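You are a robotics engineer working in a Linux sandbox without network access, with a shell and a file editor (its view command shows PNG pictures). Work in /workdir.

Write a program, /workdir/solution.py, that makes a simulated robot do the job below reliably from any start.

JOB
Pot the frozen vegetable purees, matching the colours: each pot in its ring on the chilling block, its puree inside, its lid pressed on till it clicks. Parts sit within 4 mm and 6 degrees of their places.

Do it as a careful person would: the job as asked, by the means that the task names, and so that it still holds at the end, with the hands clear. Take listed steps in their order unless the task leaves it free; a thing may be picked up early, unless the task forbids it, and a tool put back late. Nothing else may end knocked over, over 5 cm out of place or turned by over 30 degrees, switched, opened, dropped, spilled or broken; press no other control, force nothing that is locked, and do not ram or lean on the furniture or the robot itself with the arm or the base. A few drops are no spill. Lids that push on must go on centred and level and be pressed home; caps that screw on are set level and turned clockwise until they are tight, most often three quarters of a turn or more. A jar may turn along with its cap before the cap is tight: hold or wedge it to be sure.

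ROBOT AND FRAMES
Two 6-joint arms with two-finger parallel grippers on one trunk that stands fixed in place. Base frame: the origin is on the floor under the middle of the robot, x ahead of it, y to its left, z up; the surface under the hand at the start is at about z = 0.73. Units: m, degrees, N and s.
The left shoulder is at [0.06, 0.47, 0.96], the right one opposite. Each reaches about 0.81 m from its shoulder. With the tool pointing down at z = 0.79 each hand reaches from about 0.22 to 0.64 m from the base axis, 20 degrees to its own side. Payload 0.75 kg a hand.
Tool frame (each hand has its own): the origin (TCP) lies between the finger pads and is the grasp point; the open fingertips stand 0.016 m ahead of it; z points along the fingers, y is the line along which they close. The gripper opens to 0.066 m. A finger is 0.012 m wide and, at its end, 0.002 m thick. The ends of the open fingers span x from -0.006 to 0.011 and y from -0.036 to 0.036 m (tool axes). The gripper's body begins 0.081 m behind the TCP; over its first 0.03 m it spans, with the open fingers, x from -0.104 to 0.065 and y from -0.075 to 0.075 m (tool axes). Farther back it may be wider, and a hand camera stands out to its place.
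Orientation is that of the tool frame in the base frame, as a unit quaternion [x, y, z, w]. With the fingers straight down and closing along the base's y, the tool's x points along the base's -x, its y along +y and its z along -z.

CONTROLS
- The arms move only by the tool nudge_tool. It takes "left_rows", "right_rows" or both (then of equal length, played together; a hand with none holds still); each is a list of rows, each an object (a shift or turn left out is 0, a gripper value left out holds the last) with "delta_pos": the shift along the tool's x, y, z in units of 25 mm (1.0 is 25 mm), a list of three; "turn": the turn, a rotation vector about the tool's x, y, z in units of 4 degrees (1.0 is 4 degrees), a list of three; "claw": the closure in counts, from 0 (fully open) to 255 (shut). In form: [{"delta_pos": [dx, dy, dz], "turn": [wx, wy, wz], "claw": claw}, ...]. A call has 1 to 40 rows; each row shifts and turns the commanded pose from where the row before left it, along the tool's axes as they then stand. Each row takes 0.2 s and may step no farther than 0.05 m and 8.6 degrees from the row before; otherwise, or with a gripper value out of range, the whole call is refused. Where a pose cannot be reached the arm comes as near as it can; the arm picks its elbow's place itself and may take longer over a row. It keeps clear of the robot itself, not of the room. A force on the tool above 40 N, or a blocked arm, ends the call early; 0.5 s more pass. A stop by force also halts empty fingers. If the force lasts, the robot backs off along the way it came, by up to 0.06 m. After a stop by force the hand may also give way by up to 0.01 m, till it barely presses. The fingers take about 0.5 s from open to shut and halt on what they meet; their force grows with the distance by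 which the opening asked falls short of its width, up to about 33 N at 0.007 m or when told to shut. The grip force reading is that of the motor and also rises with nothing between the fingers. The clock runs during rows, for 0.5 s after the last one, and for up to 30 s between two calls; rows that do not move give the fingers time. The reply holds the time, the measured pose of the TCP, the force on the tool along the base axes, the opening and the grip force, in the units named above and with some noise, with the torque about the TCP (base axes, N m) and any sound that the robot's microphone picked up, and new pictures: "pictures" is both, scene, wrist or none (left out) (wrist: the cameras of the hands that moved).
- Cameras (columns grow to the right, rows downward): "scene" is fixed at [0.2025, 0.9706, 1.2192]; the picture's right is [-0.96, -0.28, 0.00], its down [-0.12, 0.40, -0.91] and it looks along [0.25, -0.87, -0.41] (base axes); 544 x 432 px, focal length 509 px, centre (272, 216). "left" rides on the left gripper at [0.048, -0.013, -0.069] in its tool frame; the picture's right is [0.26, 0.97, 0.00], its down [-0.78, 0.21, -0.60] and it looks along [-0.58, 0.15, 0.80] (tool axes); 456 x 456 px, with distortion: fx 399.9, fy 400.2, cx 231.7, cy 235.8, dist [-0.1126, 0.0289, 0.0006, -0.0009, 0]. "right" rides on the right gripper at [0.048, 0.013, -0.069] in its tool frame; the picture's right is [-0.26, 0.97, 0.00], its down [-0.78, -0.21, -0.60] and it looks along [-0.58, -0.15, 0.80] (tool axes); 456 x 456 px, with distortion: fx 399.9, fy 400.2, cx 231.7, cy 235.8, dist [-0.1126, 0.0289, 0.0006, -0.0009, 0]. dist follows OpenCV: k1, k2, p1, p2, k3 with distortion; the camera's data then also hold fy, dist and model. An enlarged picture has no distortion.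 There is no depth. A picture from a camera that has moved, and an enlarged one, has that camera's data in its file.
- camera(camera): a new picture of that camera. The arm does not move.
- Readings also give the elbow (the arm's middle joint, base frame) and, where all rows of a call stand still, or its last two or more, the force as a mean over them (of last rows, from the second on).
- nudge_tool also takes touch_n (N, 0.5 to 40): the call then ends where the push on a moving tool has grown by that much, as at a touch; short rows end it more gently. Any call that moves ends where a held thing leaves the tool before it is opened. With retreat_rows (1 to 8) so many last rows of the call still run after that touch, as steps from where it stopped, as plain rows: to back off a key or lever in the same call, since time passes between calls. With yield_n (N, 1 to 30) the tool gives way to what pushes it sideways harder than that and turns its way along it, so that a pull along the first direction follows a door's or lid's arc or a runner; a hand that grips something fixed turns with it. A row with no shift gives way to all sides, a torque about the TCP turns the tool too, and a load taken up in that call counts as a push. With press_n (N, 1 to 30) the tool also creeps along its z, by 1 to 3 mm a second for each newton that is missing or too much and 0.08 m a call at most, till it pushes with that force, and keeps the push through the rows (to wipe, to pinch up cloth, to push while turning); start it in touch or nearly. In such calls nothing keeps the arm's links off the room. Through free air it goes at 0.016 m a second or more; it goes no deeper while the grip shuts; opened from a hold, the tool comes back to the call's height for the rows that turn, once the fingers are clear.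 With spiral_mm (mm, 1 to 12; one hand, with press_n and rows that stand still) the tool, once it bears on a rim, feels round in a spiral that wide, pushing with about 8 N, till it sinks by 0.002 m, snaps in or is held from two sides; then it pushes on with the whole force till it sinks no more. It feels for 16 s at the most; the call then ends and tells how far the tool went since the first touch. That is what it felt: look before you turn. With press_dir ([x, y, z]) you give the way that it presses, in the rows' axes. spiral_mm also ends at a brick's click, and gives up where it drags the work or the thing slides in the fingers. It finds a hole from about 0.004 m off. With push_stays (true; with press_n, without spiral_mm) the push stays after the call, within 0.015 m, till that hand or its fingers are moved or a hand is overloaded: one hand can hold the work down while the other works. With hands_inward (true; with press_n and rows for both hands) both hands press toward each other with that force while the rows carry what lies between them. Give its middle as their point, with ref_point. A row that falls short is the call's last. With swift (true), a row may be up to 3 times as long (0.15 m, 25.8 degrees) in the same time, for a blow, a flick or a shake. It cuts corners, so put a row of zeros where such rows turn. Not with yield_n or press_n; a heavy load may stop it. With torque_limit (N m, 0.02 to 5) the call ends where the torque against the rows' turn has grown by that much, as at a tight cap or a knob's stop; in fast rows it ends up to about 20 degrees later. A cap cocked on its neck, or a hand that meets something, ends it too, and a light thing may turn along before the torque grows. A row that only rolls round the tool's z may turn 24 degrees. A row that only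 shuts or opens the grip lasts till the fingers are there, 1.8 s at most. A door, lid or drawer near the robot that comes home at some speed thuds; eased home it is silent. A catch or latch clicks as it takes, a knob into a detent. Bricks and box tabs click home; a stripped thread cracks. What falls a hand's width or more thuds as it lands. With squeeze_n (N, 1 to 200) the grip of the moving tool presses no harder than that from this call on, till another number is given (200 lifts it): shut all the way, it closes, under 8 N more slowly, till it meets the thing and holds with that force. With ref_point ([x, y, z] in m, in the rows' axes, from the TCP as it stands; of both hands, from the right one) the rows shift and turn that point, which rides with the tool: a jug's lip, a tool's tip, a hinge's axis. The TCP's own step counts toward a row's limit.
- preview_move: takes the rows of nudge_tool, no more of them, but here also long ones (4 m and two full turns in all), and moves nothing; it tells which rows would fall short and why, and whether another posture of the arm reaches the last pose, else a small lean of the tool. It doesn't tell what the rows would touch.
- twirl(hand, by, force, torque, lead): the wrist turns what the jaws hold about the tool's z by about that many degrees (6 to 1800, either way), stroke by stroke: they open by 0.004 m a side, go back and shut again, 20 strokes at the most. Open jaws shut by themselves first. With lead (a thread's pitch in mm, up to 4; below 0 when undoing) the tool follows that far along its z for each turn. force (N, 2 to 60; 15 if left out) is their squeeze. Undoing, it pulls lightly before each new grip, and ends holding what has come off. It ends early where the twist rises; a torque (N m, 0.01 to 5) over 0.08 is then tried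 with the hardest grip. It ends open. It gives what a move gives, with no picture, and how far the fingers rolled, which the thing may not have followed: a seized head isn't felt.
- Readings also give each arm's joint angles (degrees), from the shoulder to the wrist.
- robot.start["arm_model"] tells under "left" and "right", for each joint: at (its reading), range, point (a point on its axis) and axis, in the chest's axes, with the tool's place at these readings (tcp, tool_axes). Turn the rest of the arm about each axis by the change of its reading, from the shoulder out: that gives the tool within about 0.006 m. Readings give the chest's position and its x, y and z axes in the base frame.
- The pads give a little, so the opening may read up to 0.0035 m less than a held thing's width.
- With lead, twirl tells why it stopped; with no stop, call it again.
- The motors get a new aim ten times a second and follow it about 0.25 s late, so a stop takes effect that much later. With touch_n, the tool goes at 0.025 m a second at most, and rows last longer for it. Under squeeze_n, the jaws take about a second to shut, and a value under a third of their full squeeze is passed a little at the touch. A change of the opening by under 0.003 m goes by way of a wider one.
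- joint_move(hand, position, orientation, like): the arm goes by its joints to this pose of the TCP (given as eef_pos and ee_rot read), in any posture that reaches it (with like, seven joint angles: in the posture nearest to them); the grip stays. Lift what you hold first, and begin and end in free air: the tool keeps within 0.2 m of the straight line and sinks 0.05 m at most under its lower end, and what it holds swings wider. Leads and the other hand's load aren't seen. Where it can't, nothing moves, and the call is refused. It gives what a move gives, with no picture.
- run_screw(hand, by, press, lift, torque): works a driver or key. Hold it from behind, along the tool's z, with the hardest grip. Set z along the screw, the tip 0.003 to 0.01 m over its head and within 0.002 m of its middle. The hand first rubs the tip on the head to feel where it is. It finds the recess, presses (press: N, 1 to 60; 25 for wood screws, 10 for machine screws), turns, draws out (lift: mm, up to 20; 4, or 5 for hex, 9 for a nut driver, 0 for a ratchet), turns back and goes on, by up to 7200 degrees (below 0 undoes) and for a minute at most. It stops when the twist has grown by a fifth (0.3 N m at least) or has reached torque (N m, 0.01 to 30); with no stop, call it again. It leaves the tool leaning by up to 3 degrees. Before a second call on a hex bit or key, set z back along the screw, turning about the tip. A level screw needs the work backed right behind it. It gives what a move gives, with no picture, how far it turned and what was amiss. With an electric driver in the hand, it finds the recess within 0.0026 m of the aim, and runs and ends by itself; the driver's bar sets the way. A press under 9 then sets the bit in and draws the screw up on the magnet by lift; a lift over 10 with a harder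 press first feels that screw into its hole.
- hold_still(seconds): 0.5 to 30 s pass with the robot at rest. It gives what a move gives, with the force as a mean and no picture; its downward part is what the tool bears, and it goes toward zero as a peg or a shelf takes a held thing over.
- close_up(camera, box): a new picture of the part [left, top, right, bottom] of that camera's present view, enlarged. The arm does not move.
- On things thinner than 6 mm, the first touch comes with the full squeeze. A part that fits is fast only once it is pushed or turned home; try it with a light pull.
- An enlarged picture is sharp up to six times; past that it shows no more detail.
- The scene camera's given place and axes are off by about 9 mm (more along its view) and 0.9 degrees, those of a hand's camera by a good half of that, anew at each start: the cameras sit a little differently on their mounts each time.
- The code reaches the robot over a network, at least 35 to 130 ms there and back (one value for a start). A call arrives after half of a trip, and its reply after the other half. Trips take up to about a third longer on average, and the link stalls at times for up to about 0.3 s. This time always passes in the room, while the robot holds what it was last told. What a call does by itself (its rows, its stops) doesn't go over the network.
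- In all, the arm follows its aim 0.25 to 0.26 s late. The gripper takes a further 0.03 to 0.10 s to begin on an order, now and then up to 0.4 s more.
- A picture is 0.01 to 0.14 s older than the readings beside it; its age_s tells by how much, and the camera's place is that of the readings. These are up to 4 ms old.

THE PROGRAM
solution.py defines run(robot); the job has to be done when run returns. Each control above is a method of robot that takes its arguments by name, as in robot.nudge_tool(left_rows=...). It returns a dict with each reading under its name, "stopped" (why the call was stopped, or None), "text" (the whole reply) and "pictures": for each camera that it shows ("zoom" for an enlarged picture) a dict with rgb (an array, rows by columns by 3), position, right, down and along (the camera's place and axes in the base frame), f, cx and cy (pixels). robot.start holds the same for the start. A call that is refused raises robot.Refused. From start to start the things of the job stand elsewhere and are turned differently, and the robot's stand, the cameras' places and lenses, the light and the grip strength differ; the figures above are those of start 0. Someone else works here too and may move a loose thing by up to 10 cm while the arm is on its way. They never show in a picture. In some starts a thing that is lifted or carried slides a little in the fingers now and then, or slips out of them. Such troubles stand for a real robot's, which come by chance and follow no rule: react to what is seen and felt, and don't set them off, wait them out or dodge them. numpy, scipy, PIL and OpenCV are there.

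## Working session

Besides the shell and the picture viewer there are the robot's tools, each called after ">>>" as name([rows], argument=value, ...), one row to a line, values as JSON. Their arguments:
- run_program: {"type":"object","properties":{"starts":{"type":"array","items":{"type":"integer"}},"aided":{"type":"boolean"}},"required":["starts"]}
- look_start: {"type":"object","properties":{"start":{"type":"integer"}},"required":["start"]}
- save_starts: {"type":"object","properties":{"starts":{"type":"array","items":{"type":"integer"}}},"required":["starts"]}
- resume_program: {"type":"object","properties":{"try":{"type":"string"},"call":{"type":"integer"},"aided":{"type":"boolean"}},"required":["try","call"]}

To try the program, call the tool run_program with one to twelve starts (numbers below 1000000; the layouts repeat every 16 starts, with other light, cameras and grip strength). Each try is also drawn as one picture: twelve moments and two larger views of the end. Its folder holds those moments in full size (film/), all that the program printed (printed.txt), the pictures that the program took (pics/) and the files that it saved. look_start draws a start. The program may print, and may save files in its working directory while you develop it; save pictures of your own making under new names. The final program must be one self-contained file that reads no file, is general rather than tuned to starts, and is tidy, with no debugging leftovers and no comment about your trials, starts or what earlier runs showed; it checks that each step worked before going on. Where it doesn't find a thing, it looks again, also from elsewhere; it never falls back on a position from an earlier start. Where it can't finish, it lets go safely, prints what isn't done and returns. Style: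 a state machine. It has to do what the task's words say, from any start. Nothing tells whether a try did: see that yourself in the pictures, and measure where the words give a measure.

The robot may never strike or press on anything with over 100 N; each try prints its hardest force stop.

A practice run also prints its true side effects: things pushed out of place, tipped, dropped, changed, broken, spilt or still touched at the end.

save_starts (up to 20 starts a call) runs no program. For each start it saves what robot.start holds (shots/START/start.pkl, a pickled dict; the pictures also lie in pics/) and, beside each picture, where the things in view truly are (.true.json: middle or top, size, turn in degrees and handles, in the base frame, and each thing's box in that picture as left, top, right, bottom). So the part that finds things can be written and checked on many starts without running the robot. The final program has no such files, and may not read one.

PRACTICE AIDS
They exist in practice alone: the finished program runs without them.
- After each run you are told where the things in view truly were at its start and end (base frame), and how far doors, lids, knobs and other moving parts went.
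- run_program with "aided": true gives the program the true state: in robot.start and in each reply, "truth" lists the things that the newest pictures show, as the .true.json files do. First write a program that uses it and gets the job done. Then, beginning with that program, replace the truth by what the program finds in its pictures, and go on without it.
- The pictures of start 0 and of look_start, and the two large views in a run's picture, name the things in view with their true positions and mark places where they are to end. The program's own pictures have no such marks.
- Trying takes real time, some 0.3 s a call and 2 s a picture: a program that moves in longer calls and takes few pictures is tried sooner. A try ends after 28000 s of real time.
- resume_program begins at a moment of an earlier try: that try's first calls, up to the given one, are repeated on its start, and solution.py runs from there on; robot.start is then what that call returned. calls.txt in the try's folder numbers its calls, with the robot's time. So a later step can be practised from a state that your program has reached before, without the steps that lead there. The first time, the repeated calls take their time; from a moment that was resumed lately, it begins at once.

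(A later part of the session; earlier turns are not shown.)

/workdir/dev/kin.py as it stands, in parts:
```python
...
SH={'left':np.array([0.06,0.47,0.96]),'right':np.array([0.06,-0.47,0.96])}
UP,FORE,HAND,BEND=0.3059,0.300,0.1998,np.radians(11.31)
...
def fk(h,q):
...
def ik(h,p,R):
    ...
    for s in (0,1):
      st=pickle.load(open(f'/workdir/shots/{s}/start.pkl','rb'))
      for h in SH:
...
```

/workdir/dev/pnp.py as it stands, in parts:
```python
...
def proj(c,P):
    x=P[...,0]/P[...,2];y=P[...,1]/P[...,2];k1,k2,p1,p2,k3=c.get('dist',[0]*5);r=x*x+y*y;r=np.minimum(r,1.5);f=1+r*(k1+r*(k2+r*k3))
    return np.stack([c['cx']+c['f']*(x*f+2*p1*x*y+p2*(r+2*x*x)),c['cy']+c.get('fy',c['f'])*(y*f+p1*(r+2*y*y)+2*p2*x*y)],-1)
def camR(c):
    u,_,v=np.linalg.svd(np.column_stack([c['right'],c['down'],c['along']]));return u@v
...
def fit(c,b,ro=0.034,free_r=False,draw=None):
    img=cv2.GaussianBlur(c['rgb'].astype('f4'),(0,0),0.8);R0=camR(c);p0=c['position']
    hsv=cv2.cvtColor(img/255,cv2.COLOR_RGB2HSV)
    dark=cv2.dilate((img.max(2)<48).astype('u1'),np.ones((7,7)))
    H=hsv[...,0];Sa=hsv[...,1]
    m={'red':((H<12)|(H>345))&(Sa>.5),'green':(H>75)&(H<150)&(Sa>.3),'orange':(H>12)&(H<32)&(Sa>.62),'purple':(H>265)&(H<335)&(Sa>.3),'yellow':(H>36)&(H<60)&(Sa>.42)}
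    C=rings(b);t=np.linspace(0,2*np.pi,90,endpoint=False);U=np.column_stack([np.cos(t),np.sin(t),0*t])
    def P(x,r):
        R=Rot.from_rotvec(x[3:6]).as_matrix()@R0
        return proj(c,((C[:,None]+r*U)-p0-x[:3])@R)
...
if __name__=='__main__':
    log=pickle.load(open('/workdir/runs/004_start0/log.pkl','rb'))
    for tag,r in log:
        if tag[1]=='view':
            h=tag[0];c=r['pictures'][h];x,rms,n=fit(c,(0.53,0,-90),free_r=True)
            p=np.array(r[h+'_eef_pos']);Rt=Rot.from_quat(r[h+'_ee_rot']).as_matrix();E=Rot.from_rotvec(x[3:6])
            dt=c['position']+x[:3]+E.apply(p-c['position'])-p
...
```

View /workdir/v/a.png

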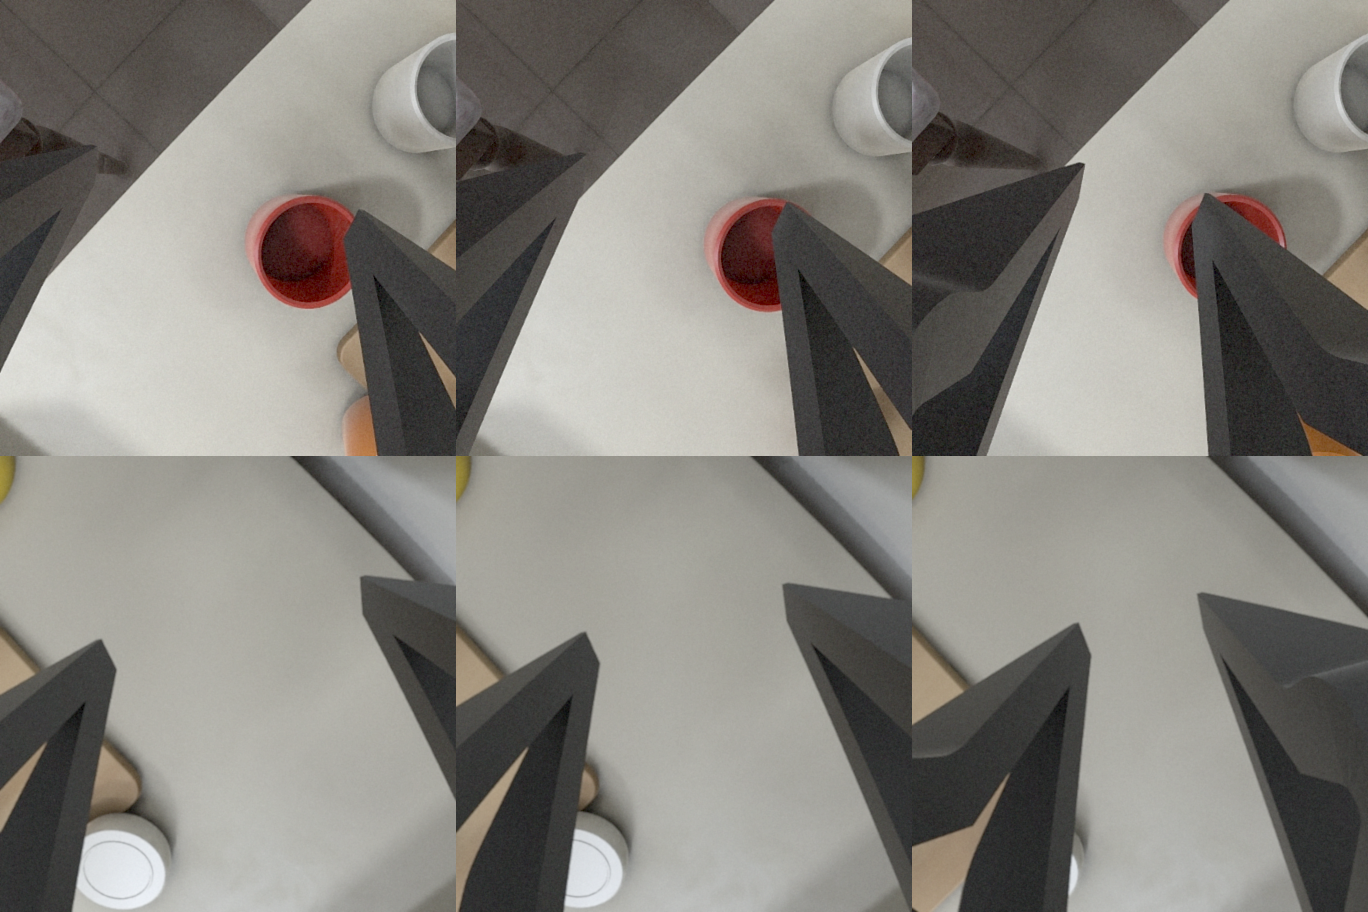

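```bash
cd /workdir/dev; cat > fing.py <<'E'
import pickle,glob,numpy as np,cv2
from pnp import *
from scipy.sparse import lil_matrix
sets=[]
def item(r,h): return (r['pictures'][h],r[h+'_opening'])
def mount(st,h):
    c=st['pictures'][h];R=Rot.from_quat(st[h+'_ee_rot']).as_matrix()
    return R.T@(c['position']-st[h+'_eef_pos']),R.T@camR(c)
for s in range(16):
    st=pickle.load(open(f'/workdir/shots/{s}/start.pkl','rb'))
    for h in SH:
        L=[item(st,h)]
        if s in(2,4,8):
            L+=[item(r,h) for t,r in pickle.load(open(f'/workdir/runs/005_start{s}/log.pkl','rb'))[1:] if t[1]=='finger' and t[0]==h]
        sets.append((s,h,mount(st,h),L))
V=np.array([[.017,.0135,-.020],[.0075,.001,.016],[.0075,0,.016],[-.0035,0,.016],[-.018,.005,-.030]])
SEG=[(0,1,16),(1,2,1),(2,3,6),(3,4,20)]
def pts(V,o,eps=0):
    P=np.vstack([V[a]+(V[b]-V[a])*((np.arange(n)+.5)/n*0.9+0.05+eps)[:,None] for a,b,n in SEG])+[0,o/2,0]
    return np.vstack([P,P*[1,-1,1]])
def uv(c,m,x,P): return proj(c,(P-m[0]-x[:3])@(Rot.from_rotvec(x[3:]).as_matrix()@m[1]))
def edges(c,o,m,x,V,w):
    L=cv2.GaussianBlur(np.log(c['rgb'].astype('f4').max(2)+15),(0,0),0.8);I8=cv2.GaussianBlur(c['rgb'].astype('f4').max(2),(0,0),0.8)
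    a=uv(c,m,x,pts(V,o));t=uv(c,m,x,pts(V,o,1e-3))-a;t/=np.linalg.norm(t,axis=1,keepdims=True)
    n=np.column_stack([t[:,1],-t[:,0]]);k=len(n)//2;n[k:]*=-1
    n*=np.sign(n[k-1,0]*-1)
    s=np.arange(-w-1,w+1.01,.5);q=a[:,None]+s[None,:,None]*n[:,None]
    v=map_coordinates(L if w>4 else I8,[q[...,1],q[...,0]],order=1,mode='nearest');g=v[:,2:]-v[:,:-2]
    j=g[:,1:-1].argmax(1)+1;I=np.arange(len(j))
    d=s[j+1]+0.25*(g[I,j-1]-g[I,j+1])/(g[I,j-1]-2*g[I,j]+g[I,j+1]-1e-9)
    e=a+d[:,None]*n
    ok=((e>3)&(e<452)).all(1)&(g[I,j]>(0.12 if w>4 else 8))&(abs(d)<w)
    return e,n,ok
X=np.zeros((len(sets),6))
for i,(s,h,m,L) in enumerate(sets):
    c,o=L[0];G=cv2.GaussianBlur(np.log(c['rgb'].astype('f4').max(2)+15),(0,0),2)
    g=np.arange(-.016,.0161,.001);T=np.stack(np.meshgrid(g,g,g),-1).reshape(-1,3)
    e,n,_=edges(c,o,m,np.zeros(6),V,3)
    a=proj(c,(pts(V,o)[None]-m[0]-T[:,None])@m[1])
    f=lambda q:map_coordinates(G,[q[...,1],q[...,0]],order=0,mode='nearest')
    sc=(np.clip(f(a+4*n)-f(a-4*n),-.5,.5)*((a>0)&(a<456)).all(2)).sum(1);X[i,:3]=T[sc.argmax()]
def mk(v): return np.array([[v[0],v[1],V0[0,2]],[v[2],v[3],v[4]],[v[2],v[5],v[4]],[v[6],v[5],v[7]],[v[8],v[9],V0[4,2]]])
V0=V.copy();v=np.array([V[0,0],V[0,1],V[1,0],V[1,1],V[1,2],V[2,1],V[3,0],V[3,2],V[4,0],V[4,1]])
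for w in (20,12,6,3,2):
    E=[[edges(c,o,m,X[i],mk(v),w) for c,o in L] for i,(s,h,m,L) in enumerate(sets)]
    def res(p,split=False):
        V=mk(p[:10]);out=[]
        for i,(s,h,m,L) in enumerate(sets):
            x=p[10+6*i:16+6*i]
            out.append(np.concatenate([((uv(c,m,x,pts(V,o))-e)*n).sum(1)[ok] for (c,o),(e,n,ok) in zip(L,E[i])]+[x[:3]/0.004*.3,x[3:]/0.006*.3]))
        return out if split else np.concatenate(out)
    p=np.append(v,X);parts=res(p,True);S=lil_matrix((sum(map(len,parts)),len(p)),dtype=int);k=0
    for i,r in enumerate(parts): S[k:k+len(r),:10]=1;S[k:k+len(r),10+6*i:16+6*i]=1;k+=len(r)
    from scipy.optimize._numdiff import approx_derivative,group_columns
    S=S.tocsr();gr=group_columns(S)
    for it in range(4):
        r=res(p);J=approx_derivative(res,p,method='2-point',abs_step=1e-6,sparsity=(S,gr)).toarray();W=1/(1+(r/(0.25*w))**2)
        p=p-np.linalg.solve(J.T@(J*W[:,None])+1e2*np.eye(len(p)),J.T@(W*r))
    v=p[:10];X=p[10:].reshape(-1,6);print(w,np.median(abs(res(p))),mk(v).ravel()*1000)
for i,(s,h,m,L) in enumerate(sets):
    r=res(p,True)[i];print(s,h,(m[1].T@X[i,:3])*1000,np.degrees(X[i,3:]),'abs',(m[0]+X[i,:3])*1000,'%.2f'%np.median(abs(r)),len(r))
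pickle.dump({(s,h):(m[0]+X[i,:3],Rot.from_rotvec(X[i,3:]).as_matrix()@m[1]) for i,(s,h,m,L) in enumerate(sets)},open('mounts.pkl','wb'))
ims=[]
for i,k in ((4,0),(5,3),(3,0),(17,5)):
    s,h,m,L=sets[i];c,o=L[k];im=(255*(c['rgb']/255)**.6).astype('u1')
    for a in uv(c,m,X[i],pts(mk(v),o)): cv2.circle(im,tuple(int(t) for t in a.round()),1,(255,0,0),-1)
    ims.append(im)
cv2.imwrite('/workdir/v/a.png',np.hstack(ims)[...,::-1])
E
time python3 fing.py
```

```text
20 0.19880541203865731 [ 16.19  17.01 -20.     8.01   2.1   17.83   8.01   0.05  17.83  -1.85   0.05  17.71 -18.88   4.79 -30.  ]
12 0.15655807896412016 [ 15.15  17.14 -20.     8.09   1.69  15.52   8.09   0.03  15.52  -1.8    0.03  15.51 -18.17   4.52 -30.  ]
6 0.1364219383094375 [ 15.1   17.33 -20.     8.03   1.68  15.64   8.03   0.01  15.64  -1.87   0.01  15.65 -18.23   4.51 -30.  ]
3 0.12480346446338834 [ 14.88  17.16 -20.     7.98   1.61  15.09   7.98  -0.05  15.09  -2.01  -0.05  15.11 -18.19   4.4  -30.  ]
2 0.10827163123600869 [ 14.73  17.06 -20.     7.84   1.63  14.92   7.84  -0.05  14.92  -2.14  -0.05  14.9  -18.2    4.37 -30.  ]
0 left [-2.27 -0.07 -5.65] [-0.13 -0.08 -0.15] abs [ 49.33 -15.34 -74.72] 0.11 79
0 right [0.4  4.19 6.  ] [ 0.28  0.27 -0.42] abs [ 40.66  11.17 -66.85] 0.09 67
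1 left [-1.56 -2.25 -2.04] [-0.53 -0.13  0.48] abs [ 50.06 -15.6  -70.29] 0.08 78
1 right [ -3.97   3.75 -24.41] [ 0.22 -0.12  0.2 ] abs [ 53.67   9.83 -81.68] 0.07 85
2 left [ 5.44 -3.71  2.49] [-0.07  0.08 -0.16] abs [ 50.6   -7.23 -65.61] 0.14 379
2 right [ 0.04  5.56 16.47] [0.46 0.24 0.17] abs [ 33.97   9.22 -59.39] 0.15 382
3 left [ 1.25 -0.04  1.74] [-0.03  0.08 -0.1 ] abs [ 47.12 -11.83 -68.38] 0.06 76
3 right [ 6.49 -0.92  4.63] [-0.13 -0.67  0.01] abs [ 44.11  18.12 -65.28] 0.08 77
4 left [-6.22  2.06 -4.71] [0.05 0.25 0.05] abs [ 46.57 -18.89 -74.46] 0.12 451
4 right [ -0.56   3.19 -11.09] [-0.15  0.15  0.26] abs [ 51.78  13.   -80.13] 0.13 493
5 left [-0.34  1.62  1.34] [-0.36  0.19  0.06] abs [ 44.88 -13.17 -69.71] 0.07 79
5 right [ 2.68  5.27 -1.38] [-0.2  -0.29  0.12] abs [ 43.77  14.33 -73.47] 0.08 81
6 left [-0.16  1.4   7.  ] [ 0.48 -0.67  0.17] abs [ 41.9  -11.47 -64.92] 0.10 68
6 right [ 1.24 -1.08 -0.67] [-0.57 -0.19 -0.21] abs [ 48.77  14.14 -69.12] 0.09 80
7 left [  7.97   4.15 -10.5 ] [-0.92  0.04  0.15] abs [ 53.27  -5.39 -80.63] 0.05 75
7 right [-3.46  1.66  0.62] [-0.11 -0.04 -0.  ] abs [ 46.96   9.07 -69.89] 0.06 74
8 left [ 1.06 -1.77 -2.77] [ 0.32  0.18 -0.17] abs [ 52.11 -12.04 -70.6 ] 0.13 380
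8 right [-0.01  3.6  -4.44] [ 0.21  0.05 -0.23] abs [ 47.35  12.56 -74.98] 0.10 474
9 left [ 0.45 -3.2   0.61] [-0.55 -0.1  -0.62] abs [ 49.43 -13.15 -67.48] 0.10 72
9 right [ 1.87  3.47 -1.2 ] [ 0.43 -0.03  0.42] abs [ 45.55  13.96 -72.29] 0.09 81
10 left [0.03 4.17 3.6 ] [-0.04 -0.27  0.19] abs [ 42.84 -10.34 -69.79] 0.12 73
10 right [-7.29 -3.39  0.27] [ 0.73  0.66 -0.25] abs [ 51.73   6.57 -66.76] 0.08 68
11 left [4.65 5.41 9.52] [-0.59 -0.11 -0.09] abs [ 40.6   -6.11 -65.42] 0.09 64
11 right [-0.16  4.18 -0.04] [-0.29 -0.77  0.02] abs [ 44.63  11.86 -71.81] 0.08 77
12 left [-7.05 -4.27 -4.  ] [ 0.    0.26 -0.25] abs [ 51.75 -19.8  -70.48] 0.08 77
12 right [-0.41 -0.54 -7.46] [ 0.22 -0.19  0.  ] abs [ 52.62  13.7  -74.84] 0.09 84
13 left [-3.34 -0.99  1.17] [-0.62 -0.25 -0.46] abs [ 46.81 -14.58 -68.53] 0.10 76
13 right [-2.09 -5.49  1.87] [0.02 0.11 0.22] abs [ 51.41  11.7  -64.57] 0.09 72
14 left [ 2.29  0.6  -0.48] [-0.3  -0.01 -0.12] abs [ 47.65  -9.52 -70.52] 0.11 74
14 right [-3.85 -5.03  0.47] [-0.02  0.23  0.74] abs [ 52.36  10.06 -65.85] 0.09 73
15 left [-3.72  2.5   4.65] [-0.37  0.01  0.46] abs [ 41.9  -14.17 -67.68] 0.07 67
15 right [-7.53  5.28  1.72] [-0.25  0.38  0.27] abs [ 44.45   4.26 -71.12] 0.12 70
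real	0m32.345s
user	0m30.020s
sys	0m4.534s
```

View /workdir/v/a.png

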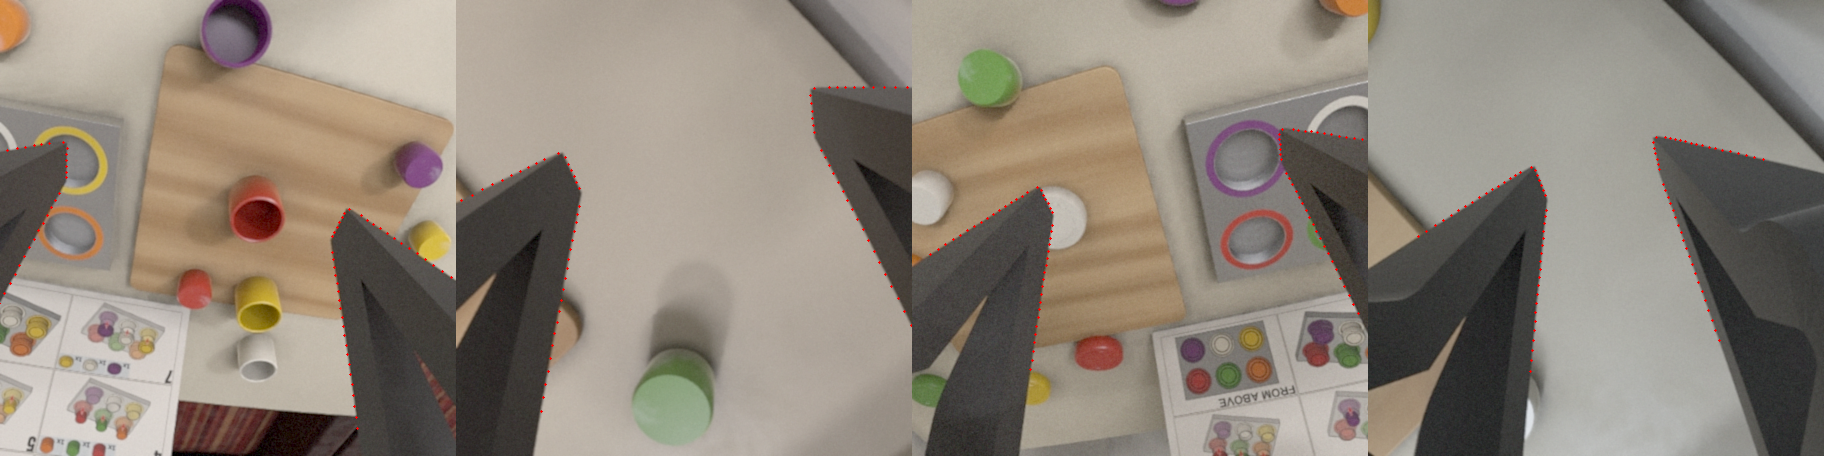

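```bash
cd /workdir/dev; cat > blk.py <<'E'
import pickle,numpy as np,cv2
from pnp import *
log=pickle.load(open('/workdir/runs/004_start0/log.pkl','rb'))
M=pickle.load(open('mounts.pkl','rb'))
views=[(t[0],r) for t,r in log if t[1]=='view']
views=[v for i,v in enumerate(views) if i not in (9,20)]
t=np.linspace(0,2*np.pi,90,endpoint=False);U=np.column_stack([np.cos(t),np.sin(t),0*t])
def model(g,eps=0):
    sx,sy,ro,ri=g
    C=np.array([[.53+a*sx/2,b*sy,.75] for a in(1,-1) for b in(-1,0,1)])
    P=[(C[:,None]+(ro+eps)*U).reshape(-1,3),(C[:,None]+(ri+eps)*U).reshape(-1,3)]
    l=np.linspace(-.9,.9,60)
    for s in(1,-1):
        P.append(np.column_stack([0*l+.53+s*(.085+eps),l*.125,0*l+.75]));P.append(np.column_stack([.53+l*.085,0*l+s*(.125+eps),0*l+.75]))
    return np.vstack(P)
def P(c,x,g,eps=0): return proj(c,(model(g,eps)-c['position']-x[:3])@(Rot.from_rotvec(x[3:6]).as_matrix()@camR(c)))
def edges(c,x,g,w):
    img=cv2.GaussianBlur(c['rgb'].astype('f4'),(0,0),0.7);dark=cv2.dilate((img.max(2)<42).astype('u1'),np.ones((7,7)))
    F=np.dstack([img[...,0]-img[...,1],img[...,1]-img[...,2],img.mean(2)*.4])
    a=P(c,x,g);n=P(c,x,g,1e-4)-a;n/=np.linalg.norm(n,axis=1,keepdims=True)
    s=np.arange(-w-1,w+1.01,0.5);q=a[:,None]+s[None,:,None]*n[:,None]
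    ok=((q>2)&(q<453)).all((1,2))&(map_coordinates(dark,[q[...,1],q[...,0]],order=0).max(1)==0)
    v=np.stack([map_coordinates(F[...,k],[q[...,1],q[...,0]],order=1) for k in range(3)],-1)
    G=np.linalg.norm(v[:,2:]-v[:,:-2],axis=2);j=G[:,1:-1].argmax(1)+1;I=np.arange(len(j))
    d=s[j+1]+0.25*(G[I,j-1]-G[I,j+1])/(G[I,j-1]-2*G[I,j]+G[I,j+1]-1e-9)
    return a+d[:,None]*n,n,ok&(G[I,j]>2.5)&(abs(d)<w)
import os
if not os.path.exists('x0.pkl'): pickle.dump([fit(r['pictures'][h],(0.53,0,-90),ro=.0332)[0][:6] for h,r in views],open('x0.pkl','wb'))
X=np.array(pickle.load(open('x0.pkl','rb')));g=np.array([.08,.08,.0332,.0265])
for w in (6,4,2,2):
    E=[edges(r['pictures'][h],X[i],g,w) for i,(h,r) in enumerate(views)]
    for it in range(3):
        n=4+X.size;H=np.eye(n);b=np.zeros(n);A=[]
        for i,(h,r) in enumerate(views):
            e,nn,ok=E[i];f=lambda p:((P(r['pictures'][h],p[4:],p[:4])-e)*nn).sum(1)[ok]
            p=np.append(g,X[i]);r0=f(p);J=np.column_stack([(f(p+1e-6*d)-r0)/1e-6 for d in np.eye(10)]);W=1/(1+(r0/(.2*w))**2)
            I=np.r_[0:4,4+6*i:10+6*i];H[np.ix_(I,I)]+=J.T@(J*W[:,None]);b[I]+=J.T@(W*r0);A.append(np.median(abs(r0)))
        d=-np.linalg.solve(H,b);g=g+d[:4];X=X+d[4:].reshape(-1,6)
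    print(w,g*1000,np.array(A))
C=np.linalg.inv(H)*0.25
out=[]
for i,(h,r) in enumerate(views):
    c=r['pictures'][h];x=X[i];Rc=Rot.from_rotvec(x[3:]).as_matrix()@camR(c);m=M[0,h]
    Rt=Rc@m[1].T;pt=c['position']+x[:3]-Rt@m[0]
    p=np.array(r[h+'_eef_pos']);R=Rot.from_quat(r[h+'_ee_rot']).as_matrix()
    print(h,'tcp',(pt-p)*1000,'rot',np.degrees(Rot.from_matrix(Rt@R.T).as_rotvec()),'dq',(ik(h,pt,Rt)-ik(h,p,R))[[0,1,3,4,5,6]],'sd',np.degrees(np.sqrt(np.diag(C))[7+6*i:10+6*i]))
    out.append((h,p,R,pt,Rt))
pickle.dump(out,open('poses0.pkl','wb'))
i=1;h,r=views[i];im=cv2.resize(r['pictures'][h]['rgb'],None,fx=2,fy=2,interpolation=cv2.INTER_CUBIC)
for a in P(r['pictures'][h],X[i],g): cv2.circle(im,tuple(int(t) for t in (2*a+.5).round()),1,(0,255,255),-1)
cv2.imwrite('/workdir/v/a.png',im[...,::-1])
E
time python3 blk.py
```

```text
6 [82.98 81.13 34.   27.12] [0.18 0.19 0.2  0.19 0.21 0.15 0.14 0.13 0.18 0.18 0.3  0.21 0.27 0.21 0.24 0.35 0.24 0.22 0.2  0.22]
4 [84.23 82.29 34.5  27.54] [0.13 0.15 0.18 0.16 0.18 0.14 0.14 0.13 0.16 0.14 0.19 0.19 0.24 0.21 0.19 0.26 0.21 0.19 0.18 0.18]
2 [84.25 82.29 34.51 27.57] [0.13 0.13 0.15 0.15 0.14 0.13 0.14 0.12 0.14 0.13 0.17 0.16 0.24 0.19 0.19 0.25 0.19 0.21 0.18 0.17]
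2 [84.25 82.3  34.51 27.57] [0.13 0.13 0.15 0.15 0.14 0.12 0.13 0.12 0.14 0.12 0.17 0.16 0.22 0.19 0.19 0.24 0.2  0.21 0.17 0.16]
left tcp [ 4.22  0.98 -3.62] rot [ 3.62 -0.92 -0.48] dq [ 0.42  1.77 -2.65 -2.42  3.12 -0.71] sd [0.03 0.05 0.01]
left tcp [ 4.37  0.99 -3.75] rot [ 3.56 -0.91 -0.69] dq [ 0.34  1.68 -2.66 -2.01  3.17 -1.07] sd [0.03 0.04 0.01]
left tcp [ 4.73  1.14 -3.87] rot [ 3.63 -0.97 -0.83] dq [ 0.32  1.66 -2.7  -1.8   3.3  -1.3 ] sd [0.03 0.05 0.01]
left tcp [ 3.37  0.88 -5.07] rot [ 3.59 -0.46 -0.54] dq [ 0.38  2.84 -5.06 -1.85  4.4  -1.35] sd [0.04 0.06 0.01]
left tcp [ 3.22  0.98 -5.14] rot [ 3.74 -0.55 -0.68] dq [ 0.39  2.66 -4.84 -1.78  4.45 -1.48] sd [0.06 0.09 0.01]
left tcp [ 3.57  2.31 -3.83] rot [ 3.71 -0.07 -1.23] dq [ 0.38  1.96 -3.19 -2.52  3.77 -0.48] sd [0.09 0.13 0.02]
left tcp [ 3.22  2.48 -4.36] rot [ 3.61  0.06 -1.41] dq [ 0.3   1.82 -3.01 -2.32  3.72 -0.63] sd [0.11 0.11 0.02]
left tcp [ 5.7   2.82 -0.58] rot [ 3.57 -0.86 -0.63] dq [ 0.24  1.63 -2.52 -2.13  3.12 -1.08] sd [0.11 0.07 0.02]
left tcp [ 3.64  0.83 -5.57] rot [ 3.64 -0.96 -0.73] dq [ 0.36  2.18 -3.62 -2.05  3.74 -1.12] sd [0.04 0.04 0.01]
left tcp [ 4.18  0.88 -3.94] rot [ 3.66 -0.86 -0.72] dq [ 0.39  1.74 -2.74 -2.14  3.31 -0.96] sd [0.03 0.04 0.01]
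right tcp [-2.27  7.62  3.46] rot [ 1.   -1.26 -1.29] dq [ 1.12  0.22 -0.43 -2.64 -0.34  4.06] sd [0.04 0.06 0.01]
right tcp [-3.16  8.87  2.93] rot [ 1.13 -1.12 -0.94] dq [ 1.15  0.25 -0.42 -2.82 -0.39  4.28] sd [0.03 0.04 0.01]
right tcp [-3.32  9.89  2.73] rot [ 1.29 -0.7  -0.57] dq [ 1.02  0.33 -0.71 -1.8  -0.25  3.28] sd [0.04 0.07 0.01]
right tcp [-2.15  7.93  2.91] rot [ 0.84 -0.99 -1.36] dq [ 1.01  0.53 -1.08 -2.28 -0.01  3.61] sd [0.04 0.05 0.01]
right tcp [-3.03  8.65  2.56] rot [ 1.04 -0.88 -1.15] dq [ 1.03  0.43 -0.82 -2.41 -0.21  3.88] sd [0.04 0.07 0.02]
right tcp [0.16 6.09 1.44] rot [-0.09 -1.07 -1.64] dq [ 0.96  0.51 -1.03 -2.04  0.22  3.53] sd [0.06 0.14 0.02]
right tcp [-0.53  6.85  1.2 ] rot [ 0.24 -0.89 -1.32] dq [ 0.93  0.43 -0.84 -1.86 -0.03  3.35] sd [0.07 0.12 0.02]
right tcp [-0.67  8.11  3.16] rot [ 0.93 -1.89 -0.97] dq [ 1.03  0.27 -0.51 -2.22 -0.25  3.61] sd [0.09 0.08 0.02]
right tcp [-2.91  8.45  2.9 ] rot [ 1.08 -0.72 -1.22] dq [ 0.98  0.53 -1.13 -2.04  0.02  3.55] sd [0.06 0.09 0.02]
right tcp [-2.96  8.59  2.77] rot [ 1.07 -1.08 -0.97] dq [ 1.12  0.26 -0.45 -2.71 -0.33  4.17] sd [0.03 0.05 0.01]
real	0m22.613s
user	0m22.512s
sys	0m0.332s
```

View /workdir/v/a.png

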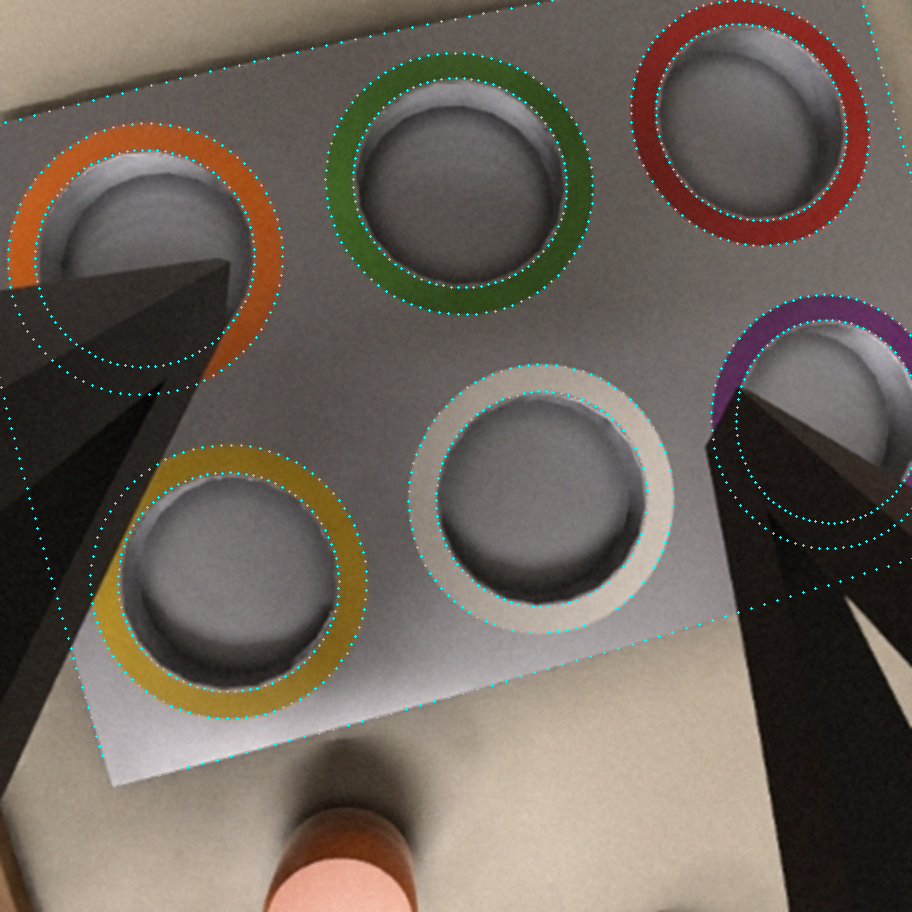

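```bash
cd /workdir/dev; cat > emod.py <<'E'
import pickle,numpy as np
from kin import *
np.set_printoptions(precision=2,suppress=True,linewidth=200)
D=pickle.load(open('poses0.pkl','rb'))
I=[0,1,3,4,5,6]
def jac(h,q):
    p,R=fk(h,q);J=[]
    for i in I:
        d=q.copy();d[i]+=1e-3;p1,R1=fk(h,d);J.append(np.r_[p1-p,Rot.from_matrix(R1@R.T).as_rotvec()]/np.radians(1e-3))
    return np.array(J).T
def feat(h,p,R,mode):
    q=ik(h,p,R);J=jac(h,q);F=[J*0.03]
    if 'h' in mode: F+=[np.vstack([R*0.002,0*R]),np.vstack([0*R,R*0.008])]
    if 'H' in mode: F+=[np.vstack([R*0.002,0*R]),np.vstack([0*R,R*0.03])]
    if 'b' in mode: F+=[np.vstack([np.eye(3)*0.003,0*R])]
    if 'B' in mode: F+=[np.vstack([np.cross(np.eye(3),p-SH[h]).T,np.eye(3)])*0.01]
    if 'f' in mode: F+=[(J*J[2])[:,1:5]*0.04]
    if 'g' in mode: F+=[J*np.radians(q[I])*0.01]
    if 's' in mode: F+=[J*np.sin(np.radians(q[I]))*0.01,J*np.cos(np.radians(q[I]))*0.01]
    return np.hstack(F)
W=1/np.array([.0003]*3+[.002]*3)
for mode in ('','h','H','hb','hbf','HbB','Hbf','HbBf','hbfg','HbBfs'):
  for h in SH:
    F=[feat(h,p,R,mode) for hh,p,R,pt,Rt in D if hh==h];Y=[np.r_[pt-p,Rot.from_matrix(Rt@R.T).as_rotvec()] for hh,p,R,pt,Rt in D if hh==h]
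    def sol(ix):
        A=np.vstack([F[i]*W[:,None] for i in ix]);y=np.concatenate([Y[i]*W for i in ix]);return np.linalg.solve(A.T@A+np.eye(A.shape[1]),A.T@y)
    n=len(F);x=sol(range(n));r=np.array([Y[i]-F[i]@x for i in range(n)]);l=np.array([Y[i]-F[i]@sol([j for j in range(n) if j!=i]) for i in range(n)])
    sc=np.array([1000]*3+[57.3]*3)
    print(mode.ljust(6),h.ljust(5),'fit',np.sqrt((r**2).mean(0))*sc,'loo',np.sqrt((l**2).mean(0))*sc,'|x|2 %.1f'%(x@x),x[:6]*0.03*57.3)
E
python3 emod.py
```

```text
       left  fit [0.87 1.14 0.44 0.16 0.14 0.14] loo [0.93 1.23 0.5  0.17 0.14 0.16] |x|2 9.0 [ 0.35  1.7  -2.71 -2.33  3.19 -0.72]
       right fit [0.49 0.26 0.18 0.06 0.17 0.06] loo [0.55 0.28 0.2  0.06 0.18 0.07] |x|2 6.9 [ 1.03  0.28 -0.55 -2.24 -0.35  3.71]
h      left  fit [0.4  0.5  0.5  0.07 0.13 0.08] loo [0.53 0.65 0.6  0.07 0.18 0.09] |x|2 8.8 [ 0.43  0.88 -1.17 -2.47  2.15 -0.37]
h      right fit [0.38 0.21 0.16 0.06 0.18 0.05] loo [0.55 0.29 0.19 0.07 0.21 0.06] |x|2 7.1 [ 1.07  0.12 -0.27 -2.22 -0.63  3.51]
H      left  fit [0.39 0.5  0.5  0.07 0.13 0.08] loo [0.5  0.64 0.62 0.07 0.2  0.09] |x|2 7.4 [ 0.43  0.88 -1.17 -2.46  2.13 -0.2 ]
H      right fit [0.37 0.21 0.16 0.06 0.18 0.05] loo [0.54 0.3  0.19 0.07 0.21 0.06] |x|2 4.8 [ 1.07  0.12 -0.27 -2.23 -0.63  1.88]
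hb     left  fit [0.29 0.28 0.26 0.06 0.11 0.06] loo [0.38 0.38 0.33 0.07 0.12 0.07] |x|2 8.9 [ 0.6   0.47 -0.29 -2.52  2.15 -0.11]
hb     right fit [0.22 0.17 0.18 0.06 0.17 0.06] loo [0.29 0.26 0.25 0.08 0.19 0.07] |x|2 9.5 [ 0.75 -0.04 -0.02 -2.37 -0.61  3.39]
hbf    left  fit [0.28 0.26 0.24 0.06 0.09 0.05] loo [0.39 0.34 0.32 0.09 0.12 0.07] |x|2 10.4 [ 0.55  0.14  0.01 -2.59  2.34 -0.13]
hbf    right fit [0.22 0.16 0.13 0.05 0.14 0.07] loo [0.3  0.26 0.2  0.07 0.16 0.08] |x|2 12.7 [ 0.73 -0.36  0.35 -2.37 -0.42  3.38]
HbB    left  fit [0.11 0.18 0.14 0.05 0.12 0.03] loo [0.19 0.25 0.26 0.06 0.16 0.03] |x|2 8.2 [ 0.59  0.62 -0.36 -2.3   2.06 -0.  ]
HbB    right fit [0.24 0.16 0.17 0.06 0.16 0.05] loo [0.32 0.28 0.25 0.08 0.2  0.06] |x|2 7.7 [ 0.67 -0.06 -0.01 -2.42 -0.59  1.81]
Hbf    left  fit [0.28 0.26 0.24 0.06 0.1  0.05] loo [0.39 0.35 0.31 0.09 0.13 0.07] |x|2 9.9 [ 0.56  0.13  0.   -2.57  2.33 -0.07]
Hbf    right fit [0.22 0.15 0.13 0.05 0.13 0.07] loo [0.3  0.26 0.2  0.07 0.16 0.08] |x|2 10.8 [ 0.73 -0.36  0.34 -2.39 -0.41  1.82]
HbBf   left  fit [0.11 0.16 0.09 0.04 0.09 0.02] loo [0.17 0.29 0.17 0.05 0.12 0.03] |x|2 9.9 [ 0.56  0.18  0.16 -2.32  2.23 -0.  ]
HbBf   right fit [0.23 0.14 0.12 0.05 0.13 0.06] loo [0.33 0.26 0.19 0.07 0.17 0.07] |x|2 10.8 [ 0.65 -0.38  0.33 -2.42 -0.4   1.81]
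hbfg   left  fit [0.22 0.21 0.23 0.06 0.08 0.05] loo [0.36 0.32 0.34 0.09 0.1  0.07] |x|2 10.7 [ 0.18 -0.07 -0.26 -2.4   2.36  0.15]
hbfg   right fit [0.19 0.11 0.12 0.04 0.13 0.07] loo [0.35 0.21 0.2  0.07 0.16 0.08] |x|2 11.5 [ 0.56 -0.17 -0.42 -2.32 -0.73  2.98]
HbBfs  left  fit [0.08 0.13 0.1  0.05 0.08 0.02] loo [0.15 0.25 0.26 0.06 0.12 0.04] |x|2 9.5 [ 0.51  0.34 -0.05 -2.03  1.93 -0.01]
HbBfs  right fit [0.19 0.11 0.11 0.04 0.13 0.06] loo [0.36 0.24 0.18 0.06 0.16 0.09] |x|2 10.0 [ 0.55  0.22 -0.06 -2.08 -0.45  1.62]
```

```bash
cd /workdir/dev; cat > stiff.py <<'E'
import pickle,numpy as np
from kin import *
np.set_printoptions(precision=3,suppress=True,linewidth=200)
I=[0,1,3,4,5,6]
def jac(h,q):
    p,R=fk(h,q);J=[]
    for i in I:
        d=q.copy();d[i]+=1e-3;p1,R1=fk(h,d);J.append(np.r_[p1-p,Rot.from_matrix(R1@R.T).as_rotvec()]/np.radians(1e-3))
    return np.array(J).T
pose=lambda r,h:(np.array(r[h+'_eef_pos']),Rot.from_quat(r[h+'_ee_rot']).as_matrix())
for s in (2,4,8):
  log=pickle.load(open(f'/workdir/runs/005_start{s}/log.pkl','rb'))
  for h in SH:
    A=[];prev=None
    for t,r in log[1:]:
        if t[0]!=h: continue
        q=ik(h,*pose(r,h));c=ik(h,t[2],t[3]);J=jac(h,q)
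        tau=J.T@np.r_[r[h+'_force'],r[h+'_wrist_torque']]
        a=np.radians(q);g4=np.sin(a[1]+a[3]);g2=np.sin(a[1]+BEND)
        if prev is not None: A.append(np.r_[(q-c)[I],tau,(q-prev)[I],g2,g4,-J[2,5-1]])
        prev=q
    A=np.array(A);o=[]
    for j in range(6):
        F=np.column_stack([A[:,6+j],np.ones(len(A))]+([A[:,18]] if j==1 else []));x=np.linalg.lstsq(F,A[:,j],rcond=None)[0]
        pos=A[:,12+j]>1;neg=A[:,12+j]<-1
        print(s,h,j,'deg/Nm, off',x,'res %.2f'%np.std(F@x-A[:,j]),' lo %.2f(%.2f) hi %.2f(%.2f)'%(A[pos,j].mean(),A[pos,j].std(),A[neg,j].mean(),A[neg,j].std()),'tau %.2f %.2f'%(A[pos,6+j].mean(),A[neg,6+j].mean())) if h=='left' or s==2 else 0
E
python3 stiff.py 2>/dev/null
```

```text
2 left 0 deg/Nm, off [0.049 0.127] res 0.24  lo -0.10(0.16) hi 0.28(0.23) tau -0.13 0.12
2 left 1 deg/Nm, off [0.436 0.521 0.352] res 0.41  lo 0.34(0.18) hi 1.27(0.56) tau -0.05 1.04
2 left 2 deg/Nm, off [0.323 0.594] res 0.24  lo 0.18(0.12) hi 1.06(0.29) tau -1.16 1.33
2 left 3 deg/Nm, off [ 0.462 -0.246] res 0.38  lo -0.22(0.21) hi 0.01(0.23) tau 0.14 -0.07
2 left 4 deg/Nm, off [-0.029 -0.   ] res 0.20  lo -0.10(0.18) hi 0.06(0.19) tau 0.15 -0.19
2 left 5 deg/Nm, off [0.397 0.394] res 0.41  lo 0.27(0.54) hi 0.48(0.28) tau 0.00 0.02
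2 right 0 deg/Nm, off [0.44  0.024] res 0.22  lo -0.20(0.13) hi 0.23(0.09) tau -0.09 0.13
2 right 1 deg/Nm, off [0.607 0.153 0.622] res 0.43  lo 0.36(0.14) hi 0.99(0.82) tau -0.03 1.00
2 right 2 deg/Nm, off [0.254 0.675] res 0.23  lo 0.40(0.22) hi 1.10(0.20) tau -1.17 1.39
2 right 3 deg/Nm, off [-0.145  0.156] res 0.32  lo 0.09(0.29) hi 0.27(0.37) tau 0.13 -0.09
2 right 4 deg/Nm, off [0.004 0.078] res 0.14  lo 0.02(0.14) hi 0.19(0.08) tau 0.37 -0.60
2 right 5 deg/Nm, off [ 1.921 -0.059] res 0.37  lo -0.30(0.38) hi 0.11(0.33) tau -0.01 0.02
4 left 0 deg/Nm, off [0.58  0.051] res 0.17  lo -0.21(0.21) hi 0.12(0.12) tau -0.22 0.15
4 left 1 deg/Nm, off [ 0.711 -0.2    1.178] res 0.40  lo 0.30(0.13) hi 0.60(0.70) tau -0.48 0.98
4 left 2 deg/Nm, off [0.356 0.609] res 0.29  lo 0.13(0.09) hi 1.07(0.28) tau -0.56 1.06
4 left 3 deg/Nm, off [-1.742  0.319] res 0.95  lo -0.04(0.17) hi -0.28(1.23) tau 0.14 -0.01
4 left 4 deg/Nm, off [-0.893  0.224] res 0.20  lo 0.11(0.22) hi 0.06(0.36) tau 0.25 0.14
4 left 5 deg/Nm, off [-5.124 -0.096] res 1.00  lo 0.28(1.24) hi 0.44(0.21) tau -0.01 0.02
8 left 0 deg/Nm, off [-0.049  0.036] res 0.15  lo -0.08(0.11) hi 0.20(0.07) tau -0.08 -0.12
8 left 1 deg/Nm, off [0.452 0.509 0.546] res 0.42  lo 0.51(0.33) hi 1.35(0.63) tau -0.15 0.87
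8 left 2 deg/Nm, off [0.422 0.394] res 0.31  lo 0.01(0.22) hi 0.98(0.26) tau -1.05 1.26
8 left 3 deg/Nm, off [-0.004 -0.199] res 0.52  lo -0.12(0.49) hi -0.07(0.62) tau 0.15 -0.07
8 left 4 deg/Nm, off [0.07  0.065] res 0.18  lo 0.02(0.17) hi 0.13(0.11) tau 0.31 0.08
8 left 5 deg/Nm, off [2.784 0.37 ] res 0.58  lo 0.14(0.69) hi 0.50(0.57) tau 0.01 0.03
```

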